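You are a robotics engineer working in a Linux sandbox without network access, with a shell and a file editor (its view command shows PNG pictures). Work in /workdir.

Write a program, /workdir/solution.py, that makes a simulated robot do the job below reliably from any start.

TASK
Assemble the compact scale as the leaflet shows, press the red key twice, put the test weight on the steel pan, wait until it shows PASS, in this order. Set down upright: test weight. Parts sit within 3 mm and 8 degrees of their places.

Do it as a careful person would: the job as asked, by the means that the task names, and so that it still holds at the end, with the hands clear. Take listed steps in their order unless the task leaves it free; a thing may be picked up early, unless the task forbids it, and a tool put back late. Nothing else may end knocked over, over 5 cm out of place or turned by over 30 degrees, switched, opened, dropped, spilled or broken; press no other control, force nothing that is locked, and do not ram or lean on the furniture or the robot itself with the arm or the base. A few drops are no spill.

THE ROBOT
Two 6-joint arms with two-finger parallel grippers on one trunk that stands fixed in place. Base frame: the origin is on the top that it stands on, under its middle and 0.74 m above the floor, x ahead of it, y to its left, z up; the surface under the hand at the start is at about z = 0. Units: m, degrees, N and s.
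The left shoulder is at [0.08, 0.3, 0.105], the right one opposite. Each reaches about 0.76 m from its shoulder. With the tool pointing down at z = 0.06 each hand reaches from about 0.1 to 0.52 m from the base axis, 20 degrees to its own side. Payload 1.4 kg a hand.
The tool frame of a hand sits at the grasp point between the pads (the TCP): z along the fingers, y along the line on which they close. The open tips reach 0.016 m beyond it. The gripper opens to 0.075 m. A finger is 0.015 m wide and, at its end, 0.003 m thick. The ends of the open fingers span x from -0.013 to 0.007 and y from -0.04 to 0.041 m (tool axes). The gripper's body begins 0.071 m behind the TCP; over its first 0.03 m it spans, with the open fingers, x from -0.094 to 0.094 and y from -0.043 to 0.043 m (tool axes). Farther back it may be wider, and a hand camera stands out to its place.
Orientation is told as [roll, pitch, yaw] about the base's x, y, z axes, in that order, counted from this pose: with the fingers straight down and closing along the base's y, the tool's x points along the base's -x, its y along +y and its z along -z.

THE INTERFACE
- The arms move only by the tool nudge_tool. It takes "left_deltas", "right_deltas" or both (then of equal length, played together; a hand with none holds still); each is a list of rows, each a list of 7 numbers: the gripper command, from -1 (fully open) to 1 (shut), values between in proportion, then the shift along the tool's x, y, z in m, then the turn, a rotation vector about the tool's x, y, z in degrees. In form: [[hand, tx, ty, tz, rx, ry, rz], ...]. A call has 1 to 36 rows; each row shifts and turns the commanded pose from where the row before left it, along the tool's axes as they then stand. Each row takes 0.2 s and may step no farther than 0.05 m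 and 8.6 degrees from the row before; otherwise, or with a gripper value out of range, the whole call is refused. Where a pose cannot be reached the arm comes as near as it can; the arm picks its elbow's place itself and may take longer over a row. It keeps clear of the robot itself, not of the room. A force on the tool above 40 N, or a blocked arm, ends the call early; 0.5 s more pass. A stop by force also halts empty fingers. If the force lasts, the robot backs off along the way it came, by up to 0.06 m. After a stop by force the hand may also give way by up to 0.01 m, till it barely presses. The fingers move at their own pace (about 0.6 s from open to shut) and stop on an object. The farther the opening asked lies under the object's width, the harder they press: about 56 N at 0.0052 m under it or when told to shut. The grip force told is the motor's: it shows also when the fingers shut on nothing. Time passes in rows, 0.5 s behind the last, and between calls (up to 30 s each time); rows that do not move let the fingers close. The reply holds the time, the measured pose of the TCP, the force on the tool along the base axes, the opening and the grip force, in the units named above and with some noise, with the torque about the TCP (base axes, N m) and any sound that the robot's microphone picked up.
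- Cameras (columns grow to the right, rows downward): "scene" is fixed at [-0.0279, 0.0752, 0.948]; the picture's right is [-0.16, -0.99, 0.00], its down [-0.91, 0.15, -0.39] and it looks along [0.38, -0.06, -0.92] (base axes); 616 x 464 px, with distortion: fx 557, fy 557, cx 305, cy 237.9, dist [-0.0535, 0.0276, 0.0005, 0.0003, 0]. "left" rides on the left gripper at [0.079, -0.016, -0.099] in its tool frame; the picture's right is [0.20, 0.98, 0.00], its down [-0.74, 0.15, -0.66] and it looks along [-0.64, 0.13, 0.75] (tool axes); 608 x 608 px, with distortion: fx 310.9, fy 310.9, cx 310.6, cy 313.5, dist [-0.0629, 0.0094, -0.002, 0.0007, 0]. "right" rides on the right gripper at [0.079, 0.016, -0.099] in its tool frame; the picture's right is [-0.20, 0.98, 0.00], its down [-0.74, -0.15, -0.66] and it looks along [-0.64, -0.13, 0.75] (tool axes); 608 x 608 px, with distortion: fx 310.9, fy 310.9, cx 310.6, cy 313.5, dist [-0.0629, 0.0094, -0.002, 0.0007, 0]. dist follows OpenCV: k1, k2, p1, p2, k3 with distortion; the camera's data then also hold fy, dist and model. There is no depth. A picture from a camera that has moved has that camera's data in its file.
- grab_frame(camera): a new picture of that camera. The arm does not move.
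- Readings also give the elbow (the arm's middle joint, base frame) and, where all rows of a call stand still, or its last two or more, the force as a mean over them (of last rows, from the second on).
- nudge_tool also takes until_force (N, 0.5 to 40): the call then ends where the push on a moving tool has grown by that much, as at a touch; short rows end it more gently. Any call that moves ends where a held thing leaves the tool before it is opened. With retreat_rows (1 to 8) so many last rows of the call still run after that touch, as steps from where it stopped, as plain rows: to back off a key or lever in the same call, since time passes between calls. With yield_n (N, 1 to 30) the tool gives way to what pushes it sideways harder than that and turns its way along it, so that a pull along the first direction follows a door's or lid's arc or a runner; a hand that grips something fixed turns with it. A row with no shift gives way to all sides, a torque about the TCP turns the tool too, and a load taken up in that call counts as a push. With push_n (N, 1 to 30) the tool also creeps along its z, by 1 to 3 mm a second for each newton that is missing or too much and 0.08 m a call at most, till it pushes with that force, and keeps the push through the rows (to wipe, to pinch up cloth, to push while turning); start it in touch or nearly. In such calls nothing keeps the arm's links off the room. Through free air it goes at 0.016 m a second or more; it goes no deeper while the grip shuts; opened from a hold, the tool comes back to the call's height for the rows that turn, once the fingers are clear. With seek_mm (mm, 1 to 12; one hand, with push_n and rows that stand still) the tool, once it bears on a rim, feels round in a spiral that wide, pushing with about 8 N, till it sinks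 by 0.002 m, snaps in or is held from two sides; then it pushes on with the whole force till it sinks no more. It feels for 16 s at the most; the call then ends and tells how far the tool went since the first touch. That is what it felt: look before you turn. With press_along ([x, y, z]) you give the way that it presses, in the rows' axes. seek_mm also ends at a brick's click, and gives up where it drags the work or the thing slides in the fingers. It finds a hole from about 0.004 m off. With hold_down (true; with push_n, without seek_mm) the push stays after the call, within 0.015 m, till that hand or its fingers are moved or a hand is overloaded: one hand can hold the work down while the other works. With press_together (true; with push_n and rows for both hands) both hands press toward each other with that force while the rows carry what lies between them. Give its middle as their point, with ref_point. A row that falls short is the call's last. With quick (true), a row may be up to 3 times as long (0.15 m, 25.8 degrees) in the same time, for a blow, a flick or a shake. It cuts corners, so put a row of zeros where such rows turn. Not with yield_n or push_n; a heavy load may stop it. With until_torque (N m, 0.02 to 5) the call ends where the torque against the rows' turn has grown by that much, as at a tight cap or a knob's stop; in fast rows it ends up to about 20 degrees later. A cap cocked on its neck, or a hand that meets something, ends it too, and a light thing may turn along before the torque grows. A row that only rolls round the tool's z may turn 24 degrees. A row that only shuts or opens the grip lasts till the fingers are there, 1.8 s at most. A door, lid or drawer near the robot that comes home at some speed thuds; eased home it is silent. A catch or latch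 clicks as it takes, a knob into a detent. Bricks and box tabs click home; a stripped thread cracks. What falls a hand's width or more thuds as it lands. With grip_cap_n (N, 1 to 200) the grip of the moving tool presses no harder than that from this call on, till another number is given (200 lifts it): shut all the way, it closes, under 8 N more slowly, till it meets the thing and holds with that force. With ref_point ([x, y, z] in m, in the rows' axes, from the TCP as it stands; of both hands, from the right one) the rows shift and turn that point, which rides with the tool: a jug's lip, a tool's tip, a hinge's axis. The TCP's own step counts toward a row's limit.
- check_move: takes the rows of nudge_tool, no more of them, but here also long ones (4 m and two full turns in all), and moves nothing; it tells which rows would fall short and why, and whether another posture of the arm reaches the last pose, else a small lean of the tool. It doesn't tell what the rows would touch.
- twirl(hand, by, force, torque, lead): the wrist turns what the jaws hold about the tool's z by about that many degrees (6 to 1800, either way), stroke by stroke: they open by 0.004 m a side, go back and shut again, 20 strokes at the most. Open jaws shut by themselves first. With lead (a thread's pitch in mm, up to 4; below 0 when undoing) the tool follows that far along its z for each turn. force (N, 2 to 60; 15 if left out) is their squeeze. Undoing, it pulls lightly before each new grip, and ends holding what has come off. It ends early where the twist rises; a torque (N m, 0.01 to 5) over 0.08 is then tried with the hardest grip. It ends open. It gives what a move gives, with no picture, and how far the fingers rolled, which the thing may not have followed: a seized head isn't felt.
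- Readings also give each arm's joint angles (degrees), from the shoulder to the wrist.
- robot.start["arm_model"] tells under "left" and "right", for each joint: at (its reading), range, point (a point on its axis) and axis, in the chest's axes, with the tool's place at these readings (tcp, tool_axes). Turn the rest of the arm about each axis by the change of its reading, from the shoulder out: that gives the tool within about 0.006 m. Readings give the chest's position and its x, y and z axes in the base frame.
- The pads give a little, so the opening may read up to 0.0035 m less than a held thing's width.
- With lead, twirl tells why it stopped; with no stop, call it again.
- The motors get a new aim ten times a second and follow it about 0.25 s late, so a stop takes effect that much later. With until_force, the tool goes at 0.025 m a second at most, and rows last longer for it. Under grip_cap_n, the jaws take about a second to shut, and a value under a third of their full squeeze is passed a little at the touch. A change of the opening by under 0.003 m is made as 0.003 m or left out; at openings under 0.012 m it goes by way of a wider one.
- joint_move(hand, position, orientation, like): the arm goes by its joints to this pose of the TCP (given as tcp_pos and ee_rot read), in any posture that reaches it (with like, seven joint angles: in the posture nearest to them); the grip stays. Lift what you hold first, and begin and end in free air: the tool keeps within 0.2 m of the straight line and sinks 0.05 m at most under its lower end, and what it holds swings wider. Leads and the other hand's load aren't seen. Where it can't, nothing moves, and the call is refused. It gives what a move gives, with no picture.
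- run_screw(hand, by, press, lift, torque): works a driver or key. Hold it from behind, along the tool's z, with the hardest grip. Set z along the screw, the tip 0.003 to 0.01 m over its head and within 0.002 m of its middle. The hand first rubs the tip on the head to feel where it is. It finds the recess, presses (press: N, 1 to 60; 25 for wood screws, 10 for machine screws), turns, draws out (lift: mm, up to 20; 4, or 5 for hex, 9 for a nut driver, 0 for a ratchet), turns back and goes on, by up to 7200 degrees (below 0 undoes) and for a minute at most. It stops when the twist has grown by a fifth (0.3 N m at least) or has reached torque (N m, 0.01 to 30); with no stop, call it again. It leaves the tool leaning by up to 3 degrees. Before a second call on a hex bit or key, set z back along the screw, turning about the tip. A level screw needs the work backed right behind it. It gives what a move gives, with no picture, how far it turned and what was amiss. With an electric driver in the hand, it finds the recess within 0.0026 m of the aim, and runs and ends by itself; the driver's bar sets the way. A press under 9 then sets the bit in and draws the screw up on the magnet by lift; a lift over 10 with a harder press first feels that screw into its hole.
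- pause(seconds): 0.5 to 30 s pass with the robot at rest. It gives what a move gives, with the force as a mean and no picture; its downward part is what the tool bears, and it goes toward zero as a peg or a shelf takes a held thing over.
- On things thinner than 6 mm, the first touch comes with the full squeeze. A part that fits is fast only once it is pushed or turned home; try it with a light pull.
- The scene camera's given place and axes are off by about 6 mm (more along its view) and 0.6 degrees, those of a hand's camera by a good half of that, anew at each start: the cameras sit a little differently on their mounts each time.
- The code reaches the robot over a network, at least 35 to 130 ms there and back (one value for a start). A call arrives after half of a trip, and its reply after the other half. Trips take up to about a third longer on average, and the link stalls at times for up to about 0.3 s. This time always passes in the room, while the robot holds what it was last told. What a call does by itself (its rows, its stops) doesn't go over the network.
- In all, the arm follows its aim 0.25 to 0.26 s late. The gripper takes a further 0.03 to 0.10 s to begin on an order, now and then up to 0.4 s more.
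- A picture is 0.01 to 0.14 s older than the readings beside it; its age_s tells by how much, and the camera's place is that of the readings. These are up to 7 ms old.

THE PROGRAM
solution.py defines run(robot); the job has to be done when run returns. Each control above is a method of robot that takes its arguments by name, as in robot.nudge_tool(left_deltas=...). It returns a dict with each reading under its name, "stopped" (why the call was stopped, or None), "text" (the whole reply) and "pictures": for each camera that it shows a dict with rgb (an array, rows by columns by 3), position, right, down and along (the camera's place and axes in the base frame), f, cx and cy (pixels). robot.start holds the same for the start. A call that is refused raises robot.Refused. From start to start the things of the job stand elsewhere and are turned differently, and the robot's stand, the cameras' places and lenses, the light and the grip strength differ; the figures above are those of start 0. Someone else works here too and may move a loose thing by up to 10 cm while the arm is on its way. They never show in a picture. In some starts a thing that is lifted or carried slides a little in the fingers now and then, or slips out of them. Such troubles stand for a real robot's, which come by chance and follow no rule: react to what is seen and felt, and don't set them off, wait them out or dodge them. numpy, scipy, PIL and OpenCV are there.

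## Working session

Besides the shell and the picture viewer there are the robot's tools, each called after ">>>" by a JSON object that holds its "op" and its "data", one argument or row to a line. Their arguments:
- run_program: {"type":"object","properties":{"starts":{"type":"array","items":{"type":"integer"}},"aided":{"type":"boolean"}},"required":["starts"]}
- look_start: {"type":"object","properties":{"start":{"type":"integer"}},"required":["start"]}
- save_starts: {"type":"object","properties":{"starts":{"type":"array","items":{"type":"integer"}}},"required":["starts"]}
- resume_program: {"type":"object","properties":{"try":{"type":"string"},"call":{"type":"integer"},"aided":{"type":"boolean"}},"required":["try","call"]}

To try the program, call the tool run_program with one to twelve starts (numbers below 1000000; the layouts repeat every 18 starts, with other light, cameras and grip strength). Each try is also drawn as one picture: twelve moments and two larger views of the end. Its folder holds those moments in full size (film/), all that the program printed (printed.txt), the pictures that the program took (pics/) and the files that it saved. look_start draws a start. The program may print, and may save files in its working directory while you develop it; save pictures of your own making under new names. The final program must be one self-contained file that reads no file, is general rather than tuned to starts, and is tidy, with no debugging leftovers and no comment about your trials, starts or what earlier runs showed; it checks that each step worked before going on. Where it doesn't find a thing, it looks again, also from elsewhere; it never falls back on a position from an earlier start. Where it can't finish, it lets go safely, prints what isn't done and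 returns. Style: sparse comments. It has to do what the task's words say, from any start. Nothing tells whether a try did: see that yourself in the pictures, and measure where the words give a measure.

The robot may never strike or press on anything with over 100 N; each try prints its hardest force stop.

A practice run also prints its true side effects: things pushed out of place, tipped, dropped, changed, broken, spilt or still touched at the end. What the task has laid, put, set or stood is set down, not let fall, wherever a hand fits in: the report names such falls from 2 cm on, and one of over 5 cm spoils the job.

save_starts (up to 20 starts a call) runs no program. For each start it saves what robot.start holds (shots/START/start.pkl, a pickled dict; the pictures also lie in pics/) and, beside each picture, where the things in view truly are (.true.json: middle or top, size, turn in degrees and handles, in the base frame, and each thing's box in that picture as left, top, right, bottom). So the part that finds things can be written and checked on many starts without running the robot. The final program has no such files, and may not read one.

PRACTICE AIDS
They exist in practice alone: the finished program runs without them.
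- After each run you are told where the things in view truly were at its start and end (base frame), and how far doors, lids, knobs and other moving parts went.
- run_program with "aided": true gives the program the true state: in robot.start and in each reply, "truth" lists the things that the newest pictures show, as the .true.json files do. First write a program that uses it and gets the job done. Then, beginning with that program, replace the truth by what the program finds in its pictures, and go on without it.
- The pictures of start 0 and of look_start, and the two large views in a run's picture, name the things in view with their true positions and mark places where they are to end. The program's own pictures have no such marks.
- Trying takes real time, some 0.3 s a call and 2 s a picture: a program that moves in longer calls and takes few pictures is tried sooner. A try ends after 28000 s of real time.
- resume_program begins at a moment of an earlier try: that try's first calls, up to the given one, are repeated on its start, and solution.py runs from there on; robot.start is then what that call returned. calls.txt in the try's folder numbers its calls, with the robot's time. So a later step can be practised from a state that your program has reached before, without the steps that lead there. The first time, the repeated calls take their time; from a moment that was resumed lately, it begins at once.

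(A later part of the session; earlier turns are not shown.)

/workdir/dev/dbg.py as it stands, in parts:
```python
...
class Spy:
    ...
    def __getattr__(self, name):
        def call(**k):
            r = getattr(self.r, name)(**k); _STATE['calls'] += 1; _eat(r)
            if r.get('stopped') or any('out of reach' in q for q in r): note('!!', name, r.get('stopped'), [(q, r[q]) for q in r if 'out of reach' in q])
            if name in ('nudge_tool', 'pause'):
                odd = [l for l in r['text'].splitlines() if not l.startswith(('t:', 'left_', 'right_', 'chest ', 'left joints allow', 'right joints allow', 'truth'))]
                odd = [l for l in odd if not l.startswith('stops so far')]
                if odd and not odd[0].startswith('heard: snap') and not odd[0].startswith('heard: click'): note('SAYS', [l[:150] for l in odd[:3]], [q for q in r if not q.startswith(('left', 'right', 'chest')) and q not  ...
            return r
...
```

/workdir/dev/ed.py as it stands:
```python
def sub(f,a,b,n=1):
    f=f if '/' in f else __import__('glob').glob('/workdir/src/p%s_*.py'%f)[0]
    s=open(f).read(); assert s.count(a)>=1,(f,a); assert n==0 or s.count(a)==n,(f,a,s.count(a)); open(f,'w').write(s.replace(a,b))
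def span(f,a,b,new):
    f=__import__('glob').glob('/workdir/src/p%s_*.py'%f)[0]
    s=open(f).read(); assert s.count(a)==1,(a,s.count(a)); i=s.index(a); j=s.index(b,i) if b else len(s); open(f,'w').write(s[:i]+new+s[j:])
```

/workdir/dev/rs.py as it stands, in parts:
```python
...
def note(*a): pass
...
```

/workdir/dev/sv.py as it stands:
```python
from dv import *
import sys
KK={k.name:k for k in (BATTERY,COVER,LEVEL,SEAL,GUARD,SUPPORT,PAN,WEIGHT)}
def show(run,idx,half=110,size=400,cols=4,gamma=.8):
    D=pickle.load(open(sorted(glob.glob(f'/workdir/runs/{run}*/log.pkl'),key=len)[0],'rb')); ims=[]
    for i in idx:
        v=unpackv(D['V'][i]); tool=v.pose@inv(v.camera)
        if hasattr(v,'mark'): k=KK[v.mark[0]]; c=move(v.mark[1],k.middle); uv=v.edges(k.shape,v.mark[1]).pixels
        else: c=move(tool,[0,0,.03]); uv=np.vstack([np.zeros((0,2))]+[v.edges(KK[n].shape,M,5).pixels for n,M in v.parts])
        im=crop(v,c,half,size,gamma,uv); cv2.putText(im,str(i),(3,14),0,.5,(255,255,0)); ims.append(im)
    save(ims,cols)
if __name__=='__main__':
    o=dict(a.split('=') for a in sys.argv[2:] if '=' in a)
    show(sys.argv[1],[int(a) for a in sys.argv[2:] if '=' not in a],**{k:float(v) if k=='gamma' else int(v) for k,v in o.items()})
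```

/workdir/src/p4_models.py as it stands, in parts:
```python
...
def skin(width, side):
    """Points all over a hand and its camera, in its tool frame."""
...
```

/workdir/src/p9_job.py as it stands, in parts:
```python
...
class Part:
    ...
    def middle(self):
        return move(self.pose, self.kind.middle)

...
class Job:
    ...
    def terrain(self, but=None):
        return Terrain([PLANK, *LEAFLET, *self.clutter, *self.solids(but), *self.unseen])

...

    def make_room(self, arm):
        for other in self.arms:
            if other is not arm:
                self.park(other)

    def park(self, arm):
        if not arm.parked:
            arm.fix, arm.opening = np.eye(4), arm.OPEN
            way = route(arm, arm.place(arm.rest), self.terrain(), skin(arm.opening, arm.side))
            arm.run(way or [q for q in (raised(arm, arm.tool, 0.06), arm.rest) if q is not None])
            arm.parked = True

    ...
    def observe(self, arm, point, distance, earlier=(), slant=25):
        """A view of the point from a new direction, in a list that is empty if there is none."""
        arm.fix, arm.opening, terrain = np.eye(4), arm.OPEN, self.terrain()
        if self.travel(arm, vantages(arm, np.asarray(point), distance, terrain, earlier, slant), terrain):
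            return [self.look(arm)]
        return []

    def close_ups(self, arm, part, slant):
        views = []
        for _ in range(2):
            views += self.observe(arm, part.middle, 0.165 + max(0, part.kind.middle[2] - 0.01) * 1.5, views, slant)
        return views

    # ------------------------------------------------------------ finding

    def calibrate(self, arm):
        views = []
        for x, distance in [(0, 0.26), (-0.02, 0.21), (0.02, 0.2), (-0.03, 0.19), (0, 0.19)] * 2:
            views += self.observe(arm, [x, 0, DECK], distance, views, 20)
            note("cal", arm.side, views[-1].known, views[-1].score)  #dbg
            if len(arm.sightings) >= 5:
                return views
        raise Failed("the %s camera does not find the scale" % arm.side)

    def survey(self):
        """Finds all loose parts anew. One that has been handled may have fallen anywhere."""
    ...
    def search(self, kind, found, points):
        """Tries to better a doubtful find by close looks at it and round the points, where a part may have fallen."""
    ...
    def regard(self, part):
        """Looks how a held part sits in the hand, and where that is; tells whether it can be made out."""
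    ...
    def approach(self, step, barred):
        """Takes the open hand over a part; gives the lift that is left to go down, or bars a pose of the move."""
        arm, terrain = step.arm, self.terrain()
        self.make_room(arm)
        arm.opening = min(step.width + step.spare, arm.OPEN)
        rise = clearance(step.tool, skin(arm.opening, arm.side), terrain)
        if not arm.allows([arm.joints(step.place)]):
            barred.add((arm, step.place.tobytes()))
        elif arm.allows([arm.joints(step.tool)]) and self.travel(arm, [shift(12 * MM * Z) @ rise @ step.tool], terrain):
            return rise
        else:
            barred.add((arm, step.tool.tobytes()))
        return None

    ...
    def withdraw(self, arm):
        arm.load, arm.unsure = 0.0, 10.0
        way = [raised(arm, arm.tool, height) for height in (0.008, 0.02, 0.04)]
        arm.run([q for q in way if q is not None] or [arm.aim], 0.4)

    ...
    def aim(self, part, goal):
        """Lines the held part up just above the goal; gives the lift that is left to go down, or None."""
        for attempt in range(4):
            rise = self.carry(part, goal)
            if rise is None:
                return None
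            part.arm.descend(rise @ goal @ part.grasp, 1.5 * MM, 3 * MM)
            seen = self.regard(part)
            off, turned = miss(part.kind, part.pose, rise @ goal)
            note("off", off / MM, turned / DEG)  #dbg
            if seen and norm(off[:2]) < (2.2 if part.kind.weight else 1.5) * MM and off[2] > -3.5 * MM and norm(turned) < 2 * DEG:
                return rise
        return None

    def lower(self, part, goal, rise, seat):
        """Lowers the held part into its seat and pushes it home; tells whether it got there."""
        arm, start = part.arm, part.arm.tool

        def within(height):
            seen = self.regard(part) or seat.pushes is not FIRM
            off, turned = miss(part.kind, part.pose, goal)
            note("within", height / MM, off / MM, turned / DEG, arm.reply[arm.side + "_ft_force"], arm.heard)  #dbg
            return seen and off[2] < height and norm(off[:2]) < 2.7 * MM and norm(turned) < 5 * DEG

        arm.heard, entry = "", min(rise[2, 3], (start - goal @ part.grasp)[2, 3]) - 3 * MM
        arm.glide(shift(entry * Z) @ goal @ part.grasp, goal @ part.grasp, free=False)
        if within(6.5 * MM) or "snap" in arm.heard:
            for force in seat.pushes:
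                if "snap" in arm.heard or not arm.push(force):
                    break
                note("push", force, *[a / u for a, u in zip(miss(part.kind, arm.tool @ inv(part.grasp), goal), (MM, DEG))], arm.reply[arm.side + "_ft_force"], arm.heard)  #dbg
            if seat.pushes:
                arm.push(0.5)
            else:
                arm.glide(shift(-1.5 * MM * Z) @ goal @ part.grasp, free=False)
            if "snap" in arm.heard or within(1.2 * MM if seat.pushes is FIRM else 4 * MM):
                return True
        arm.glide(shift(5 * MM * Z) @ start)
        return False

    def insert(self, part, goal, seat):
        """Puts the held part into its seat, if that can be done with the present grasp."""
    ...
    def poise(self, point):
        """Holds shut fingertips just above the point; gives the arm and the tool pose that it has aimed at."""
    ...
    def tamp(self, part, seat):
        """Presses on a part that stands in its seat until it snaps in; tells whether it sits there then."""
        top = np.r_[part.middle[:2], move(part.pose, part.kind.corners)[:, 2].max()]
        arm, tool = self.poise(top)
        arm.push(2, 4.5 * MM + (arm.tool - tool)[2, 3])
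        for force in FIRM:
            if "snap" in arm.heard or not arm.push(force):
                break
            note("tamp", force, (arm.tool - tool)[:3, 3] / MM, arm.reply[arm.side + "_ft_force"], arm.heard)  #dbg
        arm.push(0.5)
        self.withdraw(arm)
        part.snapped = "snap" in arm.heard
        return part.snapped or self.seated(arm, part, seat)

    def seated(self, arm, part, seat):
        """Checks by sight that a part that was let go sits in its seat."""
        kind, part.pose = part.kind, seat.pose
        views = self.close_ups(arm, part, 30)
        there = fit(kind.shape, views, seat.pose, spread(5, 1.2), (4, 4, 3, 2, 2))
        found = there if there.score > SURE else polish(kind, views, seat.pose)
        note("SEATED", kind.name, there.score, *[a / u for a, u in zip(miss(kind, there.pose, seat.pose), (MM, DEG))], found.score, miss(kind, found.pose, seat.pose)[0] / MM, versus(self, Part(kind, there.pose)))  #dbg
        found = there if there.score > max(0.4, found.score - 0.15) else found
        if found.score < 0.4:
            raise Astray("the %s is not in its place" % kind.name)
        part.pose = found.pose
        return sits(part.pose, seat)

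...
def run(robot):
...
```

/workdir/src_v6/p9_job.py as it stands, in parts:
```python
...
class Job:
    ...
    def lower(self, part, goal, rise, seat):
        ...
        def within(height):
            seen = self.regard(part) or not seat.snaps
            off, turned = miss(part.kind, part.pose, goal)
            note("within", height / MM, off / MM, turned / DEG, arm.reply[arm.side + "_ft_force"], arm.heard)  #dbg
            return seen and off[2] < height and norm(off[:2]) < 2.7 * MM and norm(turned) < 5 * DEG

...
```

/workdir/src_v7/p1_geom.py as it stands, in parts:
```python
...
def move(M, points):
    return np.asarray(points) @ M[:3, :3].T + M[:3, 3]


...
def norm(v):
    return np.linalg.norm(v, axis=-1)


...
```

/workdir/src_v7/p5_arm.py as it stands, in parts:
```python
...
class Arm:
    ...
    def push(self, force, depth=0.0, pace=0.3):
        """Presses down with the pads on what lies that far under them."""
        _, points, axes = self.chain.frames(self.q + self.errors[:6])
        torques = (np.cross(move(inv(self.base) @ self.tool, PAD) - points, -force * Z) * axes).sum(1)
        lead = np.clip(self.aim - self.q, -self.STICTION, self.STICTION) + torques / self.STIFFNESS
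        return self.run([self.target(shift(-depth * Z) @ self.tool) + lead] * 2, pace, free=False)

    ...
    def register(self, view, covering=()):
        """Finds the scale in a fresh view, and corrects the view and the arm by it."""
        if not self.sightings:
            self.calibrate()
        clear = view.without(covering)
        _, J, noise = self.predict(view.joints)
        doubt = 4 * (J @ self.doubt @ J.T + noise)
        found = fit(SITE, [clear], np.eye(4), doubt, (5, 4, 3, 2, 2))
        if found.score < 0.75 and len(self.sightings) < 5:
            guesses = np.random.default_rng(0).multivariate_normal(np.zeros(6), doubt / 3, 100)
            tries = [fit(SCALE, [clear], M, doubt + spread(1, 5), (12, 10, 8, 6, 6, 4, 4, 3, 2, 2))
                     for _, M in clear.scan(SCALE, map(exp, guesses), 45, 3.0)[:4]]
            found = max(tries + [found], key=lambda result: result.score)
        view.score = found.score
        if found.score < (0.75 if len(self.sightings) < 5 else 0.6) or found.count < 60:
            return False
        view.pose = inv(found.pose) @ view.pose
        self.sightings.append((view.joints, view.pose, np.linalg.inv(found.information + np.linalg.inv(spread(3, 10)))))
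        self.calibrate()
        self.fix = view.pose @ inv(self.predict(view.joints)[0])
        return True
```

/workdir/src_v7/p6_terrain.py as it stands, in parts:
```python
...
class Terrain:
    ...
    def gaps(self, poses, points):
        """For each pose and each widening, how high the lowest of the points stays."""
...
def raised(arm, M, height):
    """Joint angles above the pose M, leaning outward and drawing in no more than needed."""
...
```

```bash
cd /workdir && python3 - <<'E'
import sys; sys.path.insert(0,'dev')
from ed import *
sub('9','''    def make_room(self, arm):''','''    def ready(self, arm, opening):
        """Sets the opening for the next move, after rising clear of what the fingers would sweep."""
        gap = self.terrain().gaps(arm.tool[None], skin(opening, arm.side))[0, 2]
        clear = raised(arm, arm.tool, min(8 * MM - gap, 0.06)) if opening > arm.opening and gap < 3 * MM else None
        if clear is not None:
            note("  rise first", gap / MM)  #dbg
            arm.run([clear], 0.6)
        arm.opening = opening

    def make_room(self, arm):''')
sub('9','''            arm.fix, arm.opening = np.eye(4), arm.OPEN
            way =''','''            self.ready(arm, arm.OPEN)
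            arm.fix = np.eye(4)
            way =''')
sub('9','''        arm.fix, arm.opening, terrain = np.eye(4), arm.OPEN, self.terrain()
''','''        self.ready(arm, arm.OPEN)
        arm.fix, terrain = np.eye(4), self.terrain()
''')
sub('9','''        arm.opening = min(step.width + step.spare, arm.OPEN)
''','''        self.ready(arm, min(step.width + step.spare, arm.OPEN))
''')
span('9','        top = np.r_[part.middle[:2]','    def seated(','''        for _ in range(2):
            arm, tool = self.poise(np.r_[part.middle[:2], move(part.pose, part.kind.corners)[:, 2].max()])
            arm.push(2, 4.5 * MM + (arm.tool - tool)[2, 3])
            for force in FIRM:
                if "snap" in arm.heard or not arm.push(force):
                    break
                note("tamp", force, (arm.tool - tool)[:3, 3] / MM, arm.reply[arm.side + "_ft_force"], arm.heard)  #dbg
            arm.push(0.5)
            self.withdraw(arm)
            if "snap" in arm.heard:
                return True
            if not self.seated(arm, part, seat):
                return False
        return True

''')
E
grep -n "def tamp" -A22 src/p9_job.py | head -40; awk '/PLAN test weight/{f=1} f' runs/039_start68/log.txt | grep -v "align" | cut -c1-170
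```

```text
457:    def tamp(self, part, seat):
458-        """Presses on a part that stands in its seat until it snaps in; tells whether it sits there then."""
459-        for _ in range(2):
460-            arm, tool = self.poise(np.r_[part.middle[:2], move(part.pose, part.kind.corners)[:, 2].max()])
461-            arm.push(2, 4.5 * MM + (arm.tool - tool)[2, 3])
462-            for force in FIRM:
463-                if "snap" in arm.heard or not arm.push(force):
464-                    break
465-                note("tamp", force, (arm.tool - tool)[:3, 3] / MM, arm.reply[arm.side + "_ft_force"], arm.heard)  #dbg
466-            arm.push(0.5)
467-            self.withdraw(arm)
468-            if "snap" in arm.heard:
469-                return True
470-            if not self.seated(arm, part, seat):
471-                return False
472-        return True
473-
474-    def seated(self, arm, part, seat):
475-        """Checks by sight that a part that was let go sits in its seat."""
476-        kind, part.pose = part.kind, seat.pose
477-        views = self.close_ups(arm, part, 30)
478-        there = fit(kind.shape, views, seat.pose, spread(5, 1.2), (4, 4, 3, 2, 2))
479-        found = there if there.score > SURE else polish(kind, views, seat.pose)
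c394 v101 PLAN test weight right 0.21 False 38.00 14.00 [-3.4 -2.2 100.8] [0.1 -0.1 -1.0]
c398 v101 SAYS ['head pan, tilt: [2.4, 46.4]'] ['head pan, tilt']
c399 v101 SAYS ['head pan, tilt: [2.4, 46.4]'] ['head pan, tilt']
c400 v102 hover True 0.69 125 [-0.1 -0.2 -0.2] [0.0 -0.6 -2.4]
c401 v102 SAYS ['head pan, tilt: [2.4, 46.4]'] ['head pan, tilt']
c401 v102 down [-0.2 0.1 0.1 -0.5 0.2 -0.1]
c402 v102 SAYS ['head pan, tilt: [2.4, 46.4]'] ['head pan, tilt']
c403 v102 SAYS ['head pan, tilt: [2.4, 46.4]'] ['head pan, tilt']
c403 v102 shut 37.40 38.00 58.00
c405 v103 SAYS ['head pan, tilt: [2.4, 46.4]'] ['head pan, tilt']
c406 v104 held True 0.99 0.56 77 [-0.2 -0.3 -0.0 -0.1 0.0 0.3] 37.40 err[-0.5 -0.6 -0.1] tilt 1
c408 v104 !! nudge_tool stopped in row 7 (right hand): the held thing left the tool; the commanded pose is now the measured one []
c408 v104 SAYS ['head pan, tilt: [2.4, 46.4]', 'stopped in row 7 (right hand): the held thing left the tool; the commanded pose is now the measured one'] ['head pan, tilt
c409 v104 SAYS ['head pan, tilt: [2.4, 46.4]'] ['head pan, tilt']
c409 v104 ASTRAY the test weight has slipped from the hand
c411 v104 SAYS ['head pan, tilt: [2.4, 46.4]'] ['head pan, tilt']
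c413 v104 SAYS ['head pan, tilt: [2.4, 46.4]'] ['head pan, tilt']
c416 v105 SAYS ['head pan, tilt: [2.4, 46.4]'] ['head pan, tilt']
c419 v106 SAYS ['head pan, tilt: [2.4, 46.4]'] ['head pan, tilt']
c422 v107 SAYS ['head pan, tilt: [2.4, 46.4]'] ['head pan, tilt']
c425 v108 SAYS ['head pan, tilt: [2.4, 46.4]'] ['head pan, tilt']
c428 v109 SAYS ['head pan, tilt: [2.4, 46.4]'] ['head pan, tilt']
c430 v109 SAYS ['head pan, tilt: [2.4, 46.4]'] ['head pan, tilt']
c433 v110 SAYS ['head pan, tilt: [2.4, 46.4]'] ['head pan, tilt']
c434 v110 SAYS ['head pan, tilt: [2.4, 46.4]'] ['head pan, tilt']
c437 v111 SAYS ['head pan, tilt: [2.4, 46.4]'] ['head pan, tilt']
c440 v112 SAYS ['head pan, tilt: [2.4, 46.4]'] ['head pan, tilt']
c443 v113 SAYS ['head pan, tilt: [2.4, 46.4]'] ['head pan, tilt']
c444 v114 flat test weight 0.71 err[-0.5 0.0 -0.6] tilt 90
c446 v114 SAYS ['head pan, tilt: [2.4, 46.4]'] ['head pan, tilt']
c449 v115 SAYS ['head pan, tilt: [2.4, 46.4]'] ['head pan, tilt']
c452 v116 SAYS ['head pan, tilt: [2.4, 46.4]'] ['head pan, tilt']
c455 v117 SAYS ['head pan, tilt: [2.4, 46.4]'] ['head pan, tilt']
c456 v118 search [-130.1 -174.7 30.0] 4
c456 v118 search [-229.5 -140.0 30.0] 0
c456 v118 found test weight 0.71 err[-0.5 0.0 -0.6] tilt 90
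c458 v118 SAYS ['head pan, tilt: [2.4, 46.4]'] ['head pan, tilt']
c461 v119 SAYS ['head pan, tilt: [2.4, 46.4]'] ['head pan, tilt']
c462 v120 SEATED steel pan 0.98 [-0.1 0.1 0.0] [0.2 0.1 -0.2] 0.98 [-0.1 0.1 0.0] err[-0.1 0.1 0.5] tilt 0
c462 v120 DONE steel pan
c476 v120 SAYS ['head pan, tilt: [2.4, 46.4]'] ['head pan, tilt']
c479 v121 SAYS ['head pan, tilt: [2.4, 46.4]'] ['head pan, tilt']
c480 v122 inspect test weight 0.66 225 [0.1 0.2 0.8] err[-0.4 0.3 0.3] tilt 90
c480 v122 PLAN test weight right 12.42 True 38.00 6.00 [-1.6 -130.0 44.0] [0.1 -0.7 -0.7]
c482 v122 PLAN test weight left 12.99 True 38.00 6.00 [35.5 133.5 43.9] [-0.1 -0.8 -0.6]
c484 v122 SAYS ['head pan, tilt: [2.4, 46.4]'] ['head pan, tilt']
c486 v122 PLAN test weight left 14.93 True 38.00 6.00 [35.5 133.5 43.9] [-0.2 -0.8 -0.5]
c488 v122 PLAN test weight left 15.01 True 38.00 6.00 [70.0 206.2 43.2] [-0.1 -0.7 -0.7]
c490 v122 PLAN test weight right 15.09 True 66.00 14.00 [4.0 -129.5 40.3] [-0.3 -0.1 -1.0]
c494 v122 SAYS ['head pan, tilt: [2.4, 46.4]'] ['head pan, tilt']
c495 v122 SAYS ['head pan, tilt: [2.4, 46.4]'] ['head pan, tilt']
c496 v123 hover True 0.62 115 [-0.4 -0.9 -0.5] [-1.0 1.1 1.7]
c497 v123 SAYS ['head pan, tilt: [2.4, 46.4]'] ['head pan, tilt']
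c497 v123 down [0.1 0.4 0.0 0.2 0.4 -0.1]
c498 v123 SAYS ['head pan, tilt: [2.4, 46.4]'] ['head pan, tilt']
c499 v123 SAYS ['head pan, tilt: [2.4, 46.4]'] ['head pan, tilt']
c499 v123 shut 67.30 66.00 57.40
c501 v124 SAYS ['head pan, tilt: [2.4, 46.4]'] ['head pan, tilt']
c502 v125 held True 0.86 0.65 117 [-0.2 -0.3 -0.3 0.9 0.5 -1.6] 66.70 err[-0.7 -1.1 -0.1] tilt 91
c504 v125 SAYS ['head pan, tilt: [2.4, 46.4]'] ['head pan, tilt']
c505 v126 held True 1.00 0.57 103 [0.2 0.0 -1.5 0.3 0.6 -1.1] 66.70 err[0.1 -1.5 -0.6] tilt 83
c506 v127 held True 1.00 0.54 98 [0.1 0.0 -1.7 0.2 0.5 -1.1] 66.70 err[0.1 -1.6 -0.5] tilt 83
c507 v127 SAYS ['head pan, tilt: [2.4, 46.4]'] ['head pan, tilt']
c508 v127 SAYS ['head pan, tilt: [2.4, 46.4]'] ['head pan, tilt']
c509 v127 SAYS ['head pan, tilt: [2.4, 46.4]'] ['head pan, tilt']
c509 v127 aside [37.0 -130.0 27.8]
c510 v127 SAYS ['head pan, tilt: [2.4, 46.4]'] ['head pan, tilt']
c511 v127 SAYS ['head pan, tilt: [2.4, 46.4]'] ['head pan, tilt']
c513 v127 SAYS ['head pan, tilt: [2.4, 46.4]'] ['head pan, tilt']
c516 v128 SAYS ['head pan, tilt: [2.4, 46.4]'] ['head pan, tilt']
c517 v129 inspect test weight 0.63 219 [-2.1 -0.0 -0.6] err[-0.1 -1.0 -1.2] tilt 90
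c517 v129 PLAN test weight right 6.06 True 38.00 14.00 [2.5 -135.5 43.9] [0.7 0.1 -0.7]
c521 v129 SAYS ['head pan, tilt: [2.4, 46.4]'] ['head pan, tilt']
c522 v129 SAYS ['head pan, tilt: [2.4, 46.4]'] ['head pan, tilt']
c523 v130 hover True 0.71 165 [-1.2 -0.2 0.3] [1.3 -0.9 -2.3]
c524 v130 SAYS ['head pan, tilt: [2.4, 46.4]'] ['head pan, tilt']
c524 v130 down [0.1 0.0 -0.0 0.1 -1.2 -0.2]
c525 v130 SAYS ['head pan, tilt: [2.4, 46.4]'] ['head pan, tilt']
c526 v130 SAYS ['head pan, tilt: [2.4, 46.4]'] ['head pan, tilt']
c526 v130 shut 37.40 38.00 57.70
c528 v131 SAYS ['head pan, tilt: [2.4, 46.4]'] ['head pan, tilt']
c529 v132 held True 0.64 0.76 124 [0.1 -0.3 0.1 -0.1 -0.0 -0.1] 37.40 err[-3.9 -0.4 0.3] tilt 85
c531 v132 SAYS ['head pan, tilt: [2.4, 46.4]'] ['head pan, tilt']
c532 v132 !! FOLLOW [0.0 0.0 0.2 0.9 4.1 0.0]
c532 v133 held True 0.96 0.70 116 [-0.6 -2.9 -0.7 -0.2 0.4 -1.5] 37.40 err[-0.0 0.5 1.1] tilt 3
c533 v134 held True 0.97 0.73 121 [-0.7 -3.1 -0.8 -0.2 0.5 -1.6] 37.40 err[-0.1 0.6 1.1] tilt 3
c534 v134 SAYS ['head pan, tilt: [2.4, 46.4]'] ['head pan, tilt']
c535 v134 SAYS ['head pan, tilt: [2.4, 46.4]'] ['head pan, tilt']
c536 v134 SAYS ['head pan, tilt: [2.4, 46.4]'] ['head pan, tilt']
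c536 v134 aside [4.0 -130.0 9.0]
c537 v134 SAYS ['head pan, tilt: [2.4, 46.4]'] ['head pan, tilt']
c538 v134 SAYS ['head pan, tilt: [2.4, 46.4]'] ['head pan, tilt']
c540 v134 SAYS ['head pan, tilt: [2.4, 46.4]'] ['head pan, tilt']
c543 v135 SAYS ['head pan, tilt: [2.4, 46.4]'] ['head pan, tilt']
c544 v136 inspect test weight 0.57 182 [2.3 6.4 -1.2] err[1.3 6.4 -1.2] tilt 0
c544 v136 PLAN test weight right 0.18 False 38.00 14.00 [-3.4 -2.2 100.8] [0.1 -0.1 -1.0]
c548 v136 SAYS ['head pan, tilt: [2.4, 46.4]'] ['head pan, tilt']
c549 v136 SAYS ['head pan, tilt: [2.4, 46.4]'] ['head pan, tilt']
c550 v137 hover True 0.38 67 [-1.7 -0.6 -0.2] [1.4 0.7 0.5]
c551 v137 SAYS ['head pan, tilt: [2.4, 46.4]'] ['head pan, tilt']
c551 v137 down [0.1 0.3 -0.2 -0.3 -0.7 -0.3]
c552 v137 SAYS ['head pan, tilt: [2.4, 46.4]'] ['head pan, tilt']
c553 v137 SAYS ['head pan, tilt: [2.4, 46.4]'] ['head pan, tilt']
c553 v137 shut 37.40 38.00 58.40
c555 v138 SAYS ['head pan, tilt: [2.4, 46.4]'] ['head pan, tilt']
c556 v139   wide 0.38 0.41
c556 v139 held True 0.86 0.38 60 [0.6 -0.7 0.1 -0.1 0.2 -1.4] 37.40 err[0.9 -0.2 -0.8] tilt 2
c558 v139 SAYS ['head pan, tilt: [2.4, 46.4]'] ['head pan, tilt']
c559 v139 SAYS ['head pan, tilt: [2.4, 46.4]'] ['head pan, tilt']
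c560 v140 held True 0.97 0.57 87 [0.2 -1.5 0.0 -0.1 -0.0 -1.2] 37.20 err[0.1 -0.2 5.4] tilt 5
c561 v140 SAYS ['head pan, tilt: [2.4, 46.4]'] ['head pan, tilt']
c562 v141 held True 0.96 0.57 87 [0.4 -1.4 0.0 -0.2 0.0 -1.2] 37.20 err[0.0 -0.3 5.3] tilt 3
c562 v141 off [0.0 -1.3 1.8] [-0.4 -0.2 0.0]
c563 v141 SAYS ['head pan, tilt: [2.4, 46.4]'] ['head pan, tilt']
c564 v142 held True 0.97 0.59 91 [0.6 -1.3 0.1 -0.2 0.1 -1.4] 37.20 err[-0.4 -0.5 4.4] tilt 2
c564 v142 within 6.50 [0.6 1.5 4.9] [0.7 -0.6 -0.0] [0.8 0.2 -1.1] 
c565 v142 SAYS ['head pan, tilt: [2.4, 46.4]'] ['head pan, tilt']
c566 v143 held True 0.96 0.56 87 [0.6 -1.3 0.1 -0.2 0.2 -1.3] 37.20 err[-0.4 -0.5 4.6] tilt 2
c566 v143 within 4.00 [0.6 1.5 5.1] [0.7 -0.6 -0.0] [-0.5 0.2 -0.8] 
c567 v143 SAYS ['head pan, tilt: [2.4, 46.4]'] ['head pan, tilt']
c568 v143 SAYS ['head pan, tilt: [2.4, 46.4]'] ['head pan, tilt']
c569 v144 held True 0.97 0.56 85 [0.5 -1.4 0.1 -0.1 0.1 -1.2] 37.20 err[-0.5 -0.3 4.8] tilt 3
c569 v144 off [0.5 -0.3 1.3] [-0.2 -0.0 0.0]
c570 v144 SAYS ['head pan, tilt: [2.4, 46.4]'] ['head pan, tilt']
c571 v145 held True 0.96 0.56 85 [0.3 -1.4 0.1 -0.2 0.0 -1.1] 37.20 err[0.3 -0.2 4.8] tilt 3
c571 v145 within 6.50 [0.3 0.8 5.3] [0.3 -0.0 -0.0] [1.6 1.2 -1.3] 
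c572 v145 SAYS ['head pan, tilt: [2.4, 46.4]'] ['head pan, tilt']
c573 v146 held True 0.96 0.58 88 [0.5 -1.4 0.1 -0.1 0.1 -1.2] 37.20 err[0.1 -0.3 4.6] tilt 2
c573 v146 within 4.00 [0.1 0.7 5.1] [0.6 -0.3 -0.0] [2.0 0.3 1.4] 
c574 v146 SAYS ['head pan, tilt: [2.4, 46.4]'] ['head pan, tilt']
c575 v146 SAYS ['head pan, tilt: [2.4, 46.4]'] ['head pan, tilt']
c576 v147 held True 0.97 0.58 88 [0.4 -1.4 0.0 -0.1 0.1 -1.2] 37.20 err[0.1 0.0 4.8] tilt 3
c576 v147 off [0.1 0.2 1.3] [0.0 -0.0 -0.0]
c577 v147 SAYS ['head pan, tilt: [2.4, 46.4]'] ['head pan, tilt']
c578 v148 held True 0.97 0.58 90 [0.4 -1.4 0.1 -0.2 0.1 -1.1] 37.20 err[-0.0 -0.0 4.9] tilt 3
c578 v148 within 6.50 [-0.0 0.2 5.4] [0.2 -0.2 -0.0] [1.2 0.9 1.6] 
c579 v148 SAYS ['head pan, tilt: [2.4, 46.4]'] ['head pan, tilt']
c580 v149 held True 0.97 0.57 87 [0.4 -1.4 0.1 -0.1 0.1 -1.1] 37.20 err[-0.0 -0.1 4.8] tilt 3
c580 v149 within 4.00 [-0.0 0.1 5.3] [0.2 -0.2 -0.0] [2.1 0.8 2.0] 
c581 v149 SAYS ['head pan, tilt: [2.4, 46.4]'] ['head pan, tilt']
c582 v149 SAYS ['head pan, tilt: [2.4, 46.4]'] ['head pan, tilt']
c583 v150 held True 0.96 0.58 88 [0.4 -1.4 0.1 -0.1 0.1 -1.2] 37.20 err[0.1 -0.1 4.7] tilt 3
c583 v150 off [0.1 -1.3 1.2] [0.2 0.0 -0.0]
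c584 v150 SAYS ['head pan, tilt: [2.4, 46.4]'] ['head pan, tilt']
c585 v151 held True 0.95 0.56 86 [0.4 -1.4 0.1 -0.1 0.1 -1.2] 37.20 err[-0.1 0.2 4.8] tilt 3
c585 v151 within 6.50 [-0.1 -1.0 5.3] [0.1 -0.2 -0.0] [2.4 -1.3 0.0] 
c586 v151 SAYS ['head pan, tilt: [2.4, 46.4]'] ['head pan, tilt']
c587 v152 held True 0.96 0.54 84 [0.4 -1.2 0.1 -0.2 0.1 -0.8] 37.20 err[-0.1 0.4 5.1] tilt 3
c587 v152 within 4.00 [-0.1 -0.8 5.6] [0.0 -0.1 -0.0] [1.7 -0.4 1.4] 
c588 v152 SAYS ['head pan, tilt: [2.4, 46.4]'] ['head pan, tilt']
c589 v152 SAYS ['head pan, tilt: [2.4, 46.4]'] ['head pan, tilt']
c590 v153 held True 0.96 0.58 88 [0.5 -1.3 0.1 -0.2 0.1 -0.8] 37.20 err[-0.2 0.3 5.1] tilt 3
c590 v153 off [-0.4 0.3 1.6] [-0.0 -0.2 -0.0]
c591 v153 SAYS ['head pan, tilt: [2.4, 46.4]'] ['head pan, tilt']
c592 v154 held True 0.97 0.58 89 [0.3 -1.4 0.1 -0.1 0.0 -1.0] 37.20 err[-0.1 0.2 4.9] tilt 3
c592 v154 within 6.50 [-0.3 0.2 5.4] [0.1 -0.0 -0.0] [1.4 -0.8 0.6] 
c593 v154 SAYS ['head pan, tilt: [2.4, 46.4]'] ['head pan, tilt']
c594 v155 held True 0.96 0.56 85 [0.4 -1.3 0.1 -0.2 0.1 -0.8] 37.20 err[-0.2 0.3 5.0] tilt 3
c594 v155 within 4.00 [-0.4 0.3 5.5] [0.1 -0.2 -0.0] [3.0 0.3 2.7] 
c595 v155 SAYS ['head pan, tilt: [2.4, 46.4]'] ['head pan, tilt']
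c596 v155 SAYS ['head pan, tilt: [2.4, 46.4]'] ['head pan, tilt']
c597 v156 held True 0.96 0.57 88 [0.5 -1.4 0.1 -0.1 0.1 -0.9] 37.20 err[-0.6 -0.3 5.1] tilt 3
c597 v156 off [0.6 0.7 1.6] [-0.1 -0.3 -0.0]
c598 v156 SAYS ['head pan, tilt: [2.4, 46.4]'] ['head pan, tilt']
c599 v157 held True 0.97 0.55 85 [0.5 -1.4 0.1 -0.1 0.1 -0.9] 37.20 err[0.3 0.2 5.0] tilt 3
c599 v157 within 6.50 [0.5 1.2 5.5] [0.1 -0.3 -0.0] [1.1 0.5 -1.3] 
c600 v157 SAYS ['head pan, tilt: [2.4, 46.4]'] ['head pan, tilt']
c601 v158 held True 0.96 0.59 92 [0.6 -1.3 0.1 -0.1 0.1 -0.8] 37.20 err[0.3 0.1 5.1] tilt 2
c601 v158 within 4.00 [0.5 1.1 5.6] [0.4 -0.4 -0.0] [-2.5 -1.3 -2.1] 
c602 v158 SAYS ['head pan, tilt: [2.4, 46.4]'] ['head pan, tilt']
c604 v158 SAYS ['head pan, tilt: [2.4, 46.4]'] ['head pan, tilt']
c605 v159   SLID 0.32 0.67
c605 v159 held True 0.92 0.67 107 [0.0 0.2 -0.0 0.2 0.0 -6.8] 37.20 err[0.3 -0.4 1.4] tilt 5
c606 v160   SLID 0.38 0.66
c606 v160 held True 0.92 0.66 106 [0.1 0.1 -0.0 0.2 0.0 -6.8] 37.20 err[0.3 -0.4 1.4] tilt 5
c607 v160 SAYS ['head pan, tilt: [2.4, 46.4]'] ['head pan, tilt']
c608 v160 SAYS ['head pan, tilt: [2.4, 46.4]'] ['head pan, tilt']
c609 v160 SAYS ['head pan, tilt: [2.4, 46.4]'] ['head pan, tilt']
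c609 v160 aside [4.0 -130.0 9.0]
c610 v160 SAYS ['head pan, tilt: [2.4, 46.4]'] ['head pan, tilt']
c611 v160 SAYS ['head pan, tilt: [2.4, 46.4]'] ['head pan, tilt']
c613 v160 SAYS ['head pan, tilt: [2.4, 46.4]'] ['head pan, tilt']
c616 v161 SAYS ['head pan, tilt: [2.4, 46.4]'] ['head pan, tilt']
c617 v162 inspect test weight 0.63 216 [1.0 3.1 0.4] err[-0.0 0.1 0.4] tilt 0
c617 v162 PLAN test weight right 0.23 False 38.00 14.00 [-5.9 1.1 100.8] [0.0 -0.1 -1.0]
c621 v162 SAYS ['head pan, tilt: [2.4, 46.4]'] ['head pan, tilt']
c622 v162 SAYS ['head pan, tilt: [2.4, 46.4]'] ['head pan, tilt']
c623 v163 hover True 0.72 125 [-0.5 1.4 -0.1] [2.0 -1.8 2.0]
c624 v163 SAYS ['head pan, tilt: [2.4, 46.4]'] ['head pan, tilt']
c624 v163 down [0.1 -0.0 0.0 0.4 -0.7 -0.2]
c625 v163 SAYS ['head pan, tilt: [2.4, 46.4]'] ['head pan, tilt']
c626 v163 SAYS ['head pan, tilt: [2.4, 46.4]'] ['head pan, tilt']
c626 v163 shut 37.40 38.00 57.50
c628 v164 SAYS ['head pan, tilt: [2.4, 46.4]'] ['head pan, tilt']
c629 v165   wide 0.47 0.43
c629 v165 held True 0.70 0.47 68 [0.1 -1.0 0.0 -0.2 0.2 -0.7] 37.40 err[1.4 2.7 -0.4] tilt 2
c631 v165 SAYS ['head pan, tilt: [2.4, 46.4]'] ['head pan, tilt']
c632 v165 !! FOLLOW [0.0 0.0 -0.1 1.2 -4.0 0.0]
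c632 v166 held True 0.98 0.69 97 [-0.6 3.5 -0.0 0.5 0.2 1.2] 37.40 err[0.3 -0.4 1.5] tilt 6
c633 v166 SAYS ['head pan, tilt: [2.4, 46.4]'] ['head pan, tilt']
c634 v167 held True 0.97 0.61 89 [0.3 -0.6 0.0 0.2 -0.0 -0.8] 37.40 err[1.1 -0.9 -0.4] tilt 0
c634 v167 off [0.1 -1.9 -3.9] [-2.9 -2.8 0.0]
c635 v167 SAYS ['head pan, tilt: [2.4, 46.4]'] ['head pan, tilt']
c636 v167 SAYS ['head pan, tilt: [2.4, 46.4]'] ['head pan, tilt']
c637 v168 held True 0.97 0.61 88 [0.4 -0.7 0.0 0.1 -0.1 -0.8] 37.40 err[0.5 -0.5 0.1] tilt 4
c637 v168 off [-1.5 0.5 -1.4] [-0.5 0.2 -0.0]
c638 v168 SAYS ['head pan, tilt: [2.4, 46.4]'] ['head pan, tilt']
c639 v169 held True 0.97 0.62 89 [0.7 -0.6 0.0 0.1 -0.2 -0.8] 37.40 err[0.7 -0.9 0.2] tilt 5
c639 v169 within 6.50 [-0.3 0.1 0.7] [-0.0 0.0 -0.0] [0.7 0.0 -5.4] 
c640 v169 SAYS ['head pan, tilt: [2.4, 46.4]'] ['head pan, tilt']
c641 v170 held True 0.96 0.58 84 [0.7 -0.7 0.0 0.1 -0.2 -0.8] 37.40 err[0.8 -0.9 0.1] tilt 5
c641 v170 within 4.00 [-0.2 0.1 0.6] [-0.0 -0.1 0.0] [0.8 3.0 -1.3] 
c642 v170 SAYS ['head pan, tilt: [2.4, 46.4]'] ['head pan, tilt']
c643 v170 SAYS ['head pan, tilt: [2.4, 46.4]'] ['head pan, tilt']
c645 v170 SAYS ['head pan, tilt: [2.4, 46.4]'] ['head pan, tilt']
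c648 v171 SAYS ['head pan, tilt: [2.4, 46.4]'] ['head pan, tilt']
c649 v172 SEATED test weight 0.77 [-2.1 1.6 1.2] [-0.2 0.8 0.0] 0.77 [-2.5 1.9 0.9] err[-0.1 -0.4 1.7] tilt 0
c649 v172 DONE test weight
c651 v172 SAYS ['head pan, tilt: [2.4, 46.4]'] ['head pan, tilt']
c652 v173 display PASS ['PASS']
c654 v173 SAYS ['head pan, tilt: [2.4, 46.4]'] ['head pan, tilt']
```

```bash
cd /workdir && sed -i "s/('t:', 'left_', 'right_', 'chest ',/('t:', 'head pan', 'left_', 'right_', 'chest ',/" dev/dbg.py && awk '/PLAN pan support/{f=1} /DONE pan support/{f=0} f' runs/039_start65/log.txt | grep -v "align\|SAYS" | cut -c1-150;  awk '/PLAN test weight/{f=1} f' runs/039_start71/log.txt | grep -v "SAYS" | cut -c1-150
```

```text
c299 v77 PLAN pan support left 2.00 False 16.00 14.00 [-7.0 0.0 59.7] [0.0 -0.3 -1.0]
c305 v78 hover True 0.84 141 [0.8 0.6 -0.2] [-1.3 0.8 1.1]
c306 v78 down [-0.0 0.3 -0.1 0.5 -0.4 -0.4]
c308 v78 shut 15.20 16.00 36.40
c311 v80 held True 0.91 1.00 118 [-0.1 0.1 -0.0 0.1 0.0 -0.0] 15.20 err[-0.1 0.5 1.2] tilt 0
c315 v81 held True 0.96 0.61 71 [-0.1 0.2 -0.1 0.1 0.1 0.0] 15.20 err[-0.6 -0.4 0.9] tilt 0
c315 v81 off [0.4 0.6 -1.0] [0.2 0.1 0.2]
c317 v82 held True 0.96 0.56 65 [0.1 0.2 0.1 -0.0 -0.0 0.3] 15.20 err[-1.0 -0.4 1.0] tilt 1
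c317 v82 within 6.50 [0.0 -0.4 9.7] [-0.3 -0.4 -0.0] [1.1 -2.2 0.7] 
c320 v83 held True 0.95 0.61 72 [-0.0 0.1 -0.0 0.0 0.1 0.1] 15.20 err[-0.2 -0.4 1.1] tilt 0
c320 v83 off [-0.2 0.6 -1.7] [-0.1 -0.2 -0.2]
c322 v84 held True 0.96 0.53 63 [0.0 0.0 0.1 -0.0 -0.0 0.2] 15.20 err[-0.8 -0.4 0.9] tilt 1
c322 v84 within 6.50 [0.2 -0.4 9.6] [-0.3 -0.2 -0.0] [3.2 -2.6 7.7] 
c326 v85 held True 0.96 0.57 67 [0.1 0.1 -0.0 -0.1 -0.0 0.6] 15.20 err[-1.2 -0.2 1.7] tilt 0
c326 v85 off [-1.2 0.0 -2.1] [0.2 -0.1 -0.2]
c328 v86 held True 0.96 0.54 64 [-0.0 -0.3 -0.0 -0.0 0.1 0.0] 15.20 err[-0.1 -1.1 1.4] tilt 1
c328 v86 within 6.50 [-0.1 0.1 10.0] [-0.4 -0.0 -0.3] [1.6 -2.7 2.9] 
c331 v87 held True 0.96 0.62 73 [0.0 0.1 -0.1 0.1 0.1 0.1] 15.20 err[-0.7 -0.6 1.6] tilt 0
c331 v87 off [-1.7 -0.8 -1.2] [0.0 0.0 -0.2]
c334 v88 held True 0.96 0.61 72 [-0.0 0.2 -0.1 0.1 0.1 0.2] 15.20 err[-0.9 -0.7 1.4] tilt 0
c334 v88 off [-0.9 -0.9 -1.4] [0.1 -0.1 -0.2]
c336 v89 held True 0.96 0.58 68 [-0.1 0.2 -0.1 0.1 0.1 0.4] 15.20 err[-0.2 -1.1 1.5] tilt 1
c336 v89 within 6.50 [0.8 -0.3 10.2] [-0.5 -0.4 0.0] [2.3 -3.4 5.1] 
c339 v90 held True 0.96 0.55 64 [0.1 -0.2 0.0 0.1 0.1 0.0] 15.20 err[-0.7 -0.5 0.8] tilt 0
c339 v90 off [0.1 -0.5 0.9] [0.1 0.4 0.1]
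c341 v91 held True 0.96 0.53 62 [0.2 0.7 -0.1 0.2 0.0 0.7] 15.20 err[-0.4 -0.7 1.9] tilt 0
c341 v91 within 6.50 [-1.6 0.3 2.5] [0.2 -0.8 -0.1] [-0.7 -0.8 1.7] 
c342 v91 push 5 [-2.0 0.7 1.6] [0.2 -0.8 -0.2] [1.7 -2.3 3.7] 
c343 v91 push 8 [-2.4 1.0 0.4] [0.5 -0.7 -0.3] [-4.0 4.4 6.0] 
c344 v91 push 12 [-3.4 0.3 -0.1] [0.4 -0.5 -0.4] [-0.1 1.7 11.2] 
c345 v91 push 16 [-3.5 0.4 -1.1] [0.7 -0.3 -0.4] [-0.8 1.6 15.1] 
c346 v91 push 21 [-3.5 0.3 -3.1] [0.9 -0.1 -0.3] [-2.1 0.9 19.5] snap
c398 v101 PLAN test weight right 0.14 False 38.00 14.00 [-6.2 0.6 100.8] [0.1 0.0 -1.0]
c403 v101    align [0.4 -0.0 -3.5] [-0.1 0.2 0.1]
c404 v102 hover True 0.60 113 [0.0 0.2 0.1] [1.9 -1.3 -3.7]
c405 v102    align [1.5 -0.4 1.0] [0.2 0.0 -0.1]
c405 v102 down [0.2 -0.0 0.1 1.6 0.5 -0.8]
c407 v102 shut 37.40 38.00 50.80
c410 v104 held True 0.97 0.65 95 [-0.5 1.5 -0.1 0.8 0.3 -0.1] 37.40 err[0.3 0.1 1.7] tilt 2
c413 v105 held True 0.93 0.64 96 [-0.6 2.7 -0.1 0.4 0.4 -0.2] 37.40 err[0.4 -0.2 1.0] tilt 4
c414 v105    align [-1.8 -0.1 -0.9] [0.1 0.6 0.0]
c416 v105    align [-0.7 -1.0 -2.7] [-0.1 0.2 -0.1]
c417 v106 held True 0.95 0.52 78 [0.3 -1.0 0.0 0.4 0.2 -1.9] 37.40 err[0.9 -1.0 -0.4] tilt 0
c417 v106 off [-0.1 -1.0 -3.9] [-2.0 -3.3 0.0]
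c419 v106    align [0.9 0.2 1.3] [-0.1 -0.2 -0.2]
c420 v107 held True 0.95 0.56 83 [-0.7 2.7 -0.1 0.5 0.5 -0.3] 37.40 err[0.4 0.1 0.4] tilt 4
c420 v107 off [0.4 0.1 1.9] [1.9 3.2 -0.0]
c422 v107    align [-0.2 0.4 -0.9] [0.2 0.1 0.1]
c423 v108   wide 0.47 0.59
c423 v108 held True 0.96 0.47 71 [0.8 0.7 0.1 0.1 0.3 -1.5] 37.40 err[1.3 -0.6 0.1] tilt 0
c423 v108 off [1.3 -0.6 -1.4] [-1.8 -1.6 0.0]
c425 v108    align [0.7 0.1 0.5] [-0.0 -0.2 -0.0]
c426 v109 held True 0.95 0.64 94 [-0.4 2.9 -0.1 -0.0 0.3 0.9] 37.40 err[1.1 -0.3 1.8] tilt 2
c426 v109 off [0.1 0.7 3.3] [1.7 1.7 -0.0]
c429 v110   wide 0.40 0.38
c429 v110 held True 0.95 0.40 60 [0.2 -1.3 0.1 -0.3 0.2 -1.1] 37.40 err[-0.2 -1.0 0.3] tilt 3
c430 v111   wide 0.40 0.39
c430 v111 held True 0.95 0.40 59 [0.2 -1.3 0.0 -0.3 0.2 -1.0] 37.40 err[-0.2 -1.0 0.3] tilt 3
c431 v111    align [-0.2 -1.1 1.5] [-0.1 -0.3 0.1]
c433 v111 aside [4.0 -130.0 9.0]
c441 v113 inspect test weight 0.57 199 [2.7 4.3 1.1] err[-0.3 0.3 1.1] tilt 0
c441 v113 PLAN test weight right 0.39 False 38.00 14.00 [-7.8 1.0 100.4] [0.2 -0.1 -1.0]
c447 v113    align [0.9 1.3 1.7] [-0.2 -0.4 0.2]
c448 v114 hover True 0.78 141 [0.1 -0.3 0.3] [1.3 1.0 1.3]
c449 v114    align [-0.8 0.2 -0.6] [-0.0 0.4 0.1]
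c449 v114 down [-0.1 -0.3 -0.2 -0.9 0.2 0.4]
c451 v114 shut 37.40 38.00 50.80
c454 v116 held True 0.98 0.66 97 [-0.1 -0.3 -0.0 0.7 0.2 -1.7] 37.40 err[-0.1 -0.4 -0.8] tilt 4
c457 v117 held True 0.97 0.69 101 [-0.1 -0.1 -0.1 0.2 0.1 -0.8] 37.40 err[0.2 -0.3 0.6] tilt 2
c458 v117    align [-0.5 -0.2 -3.1] [-0.3 0.4 0.1]
c460 v117    align [0.1 -0.2 -1.1] [0.0 -0.1 0.0]
c461 v118 held True 0.97 0.66 99 [0.1 -0.0 0.1 0.3 0.3 -1.5] 37.40 err[0.3 0.1 0.6] tilt 1
c461 v118 off [-0.7 1.1 -1.9] [-0.3 0.1 0.0]
c463 v119 held True 0.98 0.67 101 [-0.1 -0.0 -0.0 0.3 0.3 -1.4] 37.40 err[0.5 -0.1 0.4] tilt 0
c463 v119 within 6.50 [0.5 -1.1 -0.1] [0.2 0.2 0.0] [1.3 1.4 -4.5] 
c465 v120 held True 0.97 0.67 102 [0.0 -0.0 -0.0 0.3 0.3 -1.7] 37.40 err[0.8 -0.0 0.5] tilt 0
c465 v120 within 4.00 [1.8 -1.0 1.0] [0.1 -0.2 -0.0] [-0.5 -0.3 -4.9] 
c473 v122 SEATED test weight 0.69 [1.7 -1.0 0.7] [0.1 1.1 0.0] 0.70 [1.8 -1.1 0.7] err[-0.3 0.0 1.2] tilt 0
c473 v122 DONE test weight
c476 v123 display PASS ['PAS?']
c478 v124 display PASS ['PASS']
```

```bash
cd /workdir && python3 - <<'E'
import sys; sys.path.insert(0,'dev')
from ed import *
sub('9','''            if seen and norm(off[:2]) < (2.2 if part.kind.weight else 1.5) * MM and off[2] > -3.5 * MM and norm(turned) < 2 * DEG:
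''','''            leeway = 1.5 if part.kind.weight else 1.0
            if seen and max(norm(off[:2]) / (1.5 * MM), -off[2] / (3.5 * MM), norm(turned) / (2 * DEG * leeway)) < leeway:
''')
sub('9','if within(6.5 * MM) or "snap" in arm.heard:','if within(seat.tolerance + 4 * MM) or "snap" in arm.heard:')
sub('9','within(1.2 * MM if seat.pushes is FIRM else 4 * MM)','within(1.2 * MM if seat.snaps else seat.tolerance + 1.5 * MM)')
sub('9','seen = self.regard(part) or seat.pushes is not FIRM','seen = self.regard(part) or not seat.snaps')
sub('5','if found.score < 0.75 and len(self.sightings) < 5:','if found.score < 0.75 and (len(self.sightings) < 5 or self.load):')
E
cat dev/rs.py; cat dev/lg.sh; python3 - <<'E'
import re,glob,collections,numpy as np
st=collections.defaultdict(list)
for f in sorted(glob.glob('/workdir/runs/03[1-9]*/log.txt')):
    kind=None; off=None
    for l in open(f):
        m=re.search(r'PLAN (.*?) (left|right)',l)
        if m: kind=m.group(1)
        m=re.search(r'within 6.50 \[(.*?)\] \[(.*?)\]',l)
        if m: st[kind].append([float(x) for x in m.group(1).split()])
for k,v in st.items():
    v=np.array(v); ok=v[:,2]<6.5
    print(k,len(v),'ok',ok.sum(),'ok mean',v[ok,:2].mean(0).round(2),v[ok,:2].std(0).round(2),'fail',v[~ok,:2].round(1).tolist()[:30])
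E
```

```text
from sv import *
def note(*a): pass
class Fake:
    Refused=Exception
    def __init__(s): s.start=pickle.load(open('/workdir/shots/5/start.pkl','rb'))
    def check_move(s,**k): return dict(text='')
def state(run,i):
    D=pickle.load(open(glob.glob(f'/workdir/runs/{run}/log.pkl')[0],'rb')); v=unpackv(D['V'][i])
    job=Job.__new__(Job); R=Fake(); job.robot=R; job.arms=[Arm(R,s,D['base']) for s in SIDES]
    job.unseen=[]; job.handled={}; job.fitted=[]
    job.loose=[Part(KK[n],M) for n,M in v.parts]
    for a in job.arms:
        for w in D['V'][:i+1]:
            if w['side']==a.side and w.get('known'): a.sightings.append((w['joints'],w['pose'],spread(.1,.5)))
        a.calibrate()
    arm=job.arms[SIDES.index(v.side)]; arm.q=v.joints-arm.play(v.joints); arm.aim=arm.q.copy(); arm.width=arm.opening=v.width
    arm.fix=v.pose@inv(v.camera)@inv(arm.tool)
    part=None
    if hasattr(v,'mark'):
        part=min([p for p in job.loose if p.kind.name==v.mark[0]],key=lambda p:norm(p.pose[:3,3]-v.mark[1][:3,3])); part.pose=v.mark[1]
        part.arm=arm; part.grasp=part.taken=inv(part.pose)@arm.tool; part.width=v.width+.001
    return job,arm,part,v
if __name__=='__main__':
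    job,arm,part,v=state('023_start5',51)
    T=job.terrain(part); goal=ASSEMBLY[3].pose
    print(arm.q/DEG, arm.chain.low/DEG, arm.chain.high/DEG, arm.tool.round(3))
    print(T.gaps(arm.tool[None],part.bulk()))
    for inw in (0,.06):
        for h in (0,.025,.05,.08):
            q=raised(arm,arm.tool,h,inw); print(inw,h,q is not None and (q/DEG).round(),q is not None and T.gaps((arm.fix@arm.place(q))[None],part.bulk()).round(3))
#!/bin/bash
# compact trouble summary of runs
for d in /workdir/runs/$1*; do echo "== $(basename $d): $(grep -v "^Looking" $d/printed.txt | head -1 | cut -c1-90)"
awk '/ PLAN /{if($0~/True/)st++; pl++} / off /{of++} / within 6/{wi++} / SLID/{sl++} /ASTRAY|!!/{print "    " substr($0,1,130)} / aside /{as++} / DONE /{n=$NF; printf "%s:%s", substr(n,1,3), (pl>1?"P" pl:"") (as?"A" as:"") (of>2?"o" of:"") (wi>1?"w" wi:"") (sl?"S" sl:""); printf " "; pl=st=of=wi=sl=as=0} END{print " | rest P" pl " A" as " o" of " w" wi " S" sl}' $d/log.txt; done
battery 109 ok 100 ok mean [ 0.13 -0.02] [0.31 0.31] fail [[-0.1, -1.3], [1.2, 2.0], [-1.6, -0.6], [0.1, 0.5], [-0.8, -1.3], [1.5, 0.8], [1.0, -0.4], [1.9, 1.4], [1.5, 1.0]]
battery cover 64 ok 49 ok mean [ 0.26 -0.1 ] [0.37 0.45] fail [[0.1, -0.6], [0.5, -1.3], [1.3, -0.3], [0.9, -1.1], [1.4, -0.1], [1.2, -0.7], [0.1, -0.6], [-0.8, -0.8], [1.2, -1.8], [0.8, -0.2], [0.1, -1.5], [0.5, -2.1], [1.2, -0.5], [1.2, -1.6], [0.7, 0.3]]
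bubble level 49 ok 49 ok mean [ 0.14 -0.17] [0.51 0.56] fail []
dust seal 55 ok 55 ok mean [ 0.09 -0.14] [0.7  0.58] fail []
pan guard 47 ok 47 ok mean [0.09 0.09] [0.41 0.36] fail []
pan support 68 ok 46 ok mean [-0.33 -0.15] [0.39 0.28] fail [[-0.4, -0.4], [0.9, 0.2], [-0.1, 0.1], [-0.0, -0.4], [-1.1, 0.1], [-1.1, -1.0], [-1.9, 0.0], [0.5, -0.7], [-1.0, -0.3], [0.4, 0.9], [-0.5, 0.2], [-0.0, -0.0], [-1.4, 0.2], [-1.3, 0.2], [-1.2, 0.4], [0.1, -0.6], [-0.8, -0.3], [-1.3, 0.4], [0.0, -0.4], [0.2, -0.4], [-0.1, 0.1], [0.8, -0.3]]
steel pan 48 ok 47 ok mean [-0.21  0.11] [0.4  0.27] fail [[-1.6, 0.7]]
test weight 58 ok 58 ok mean [0.03 0.11] [0.78 1.06] fail []
```

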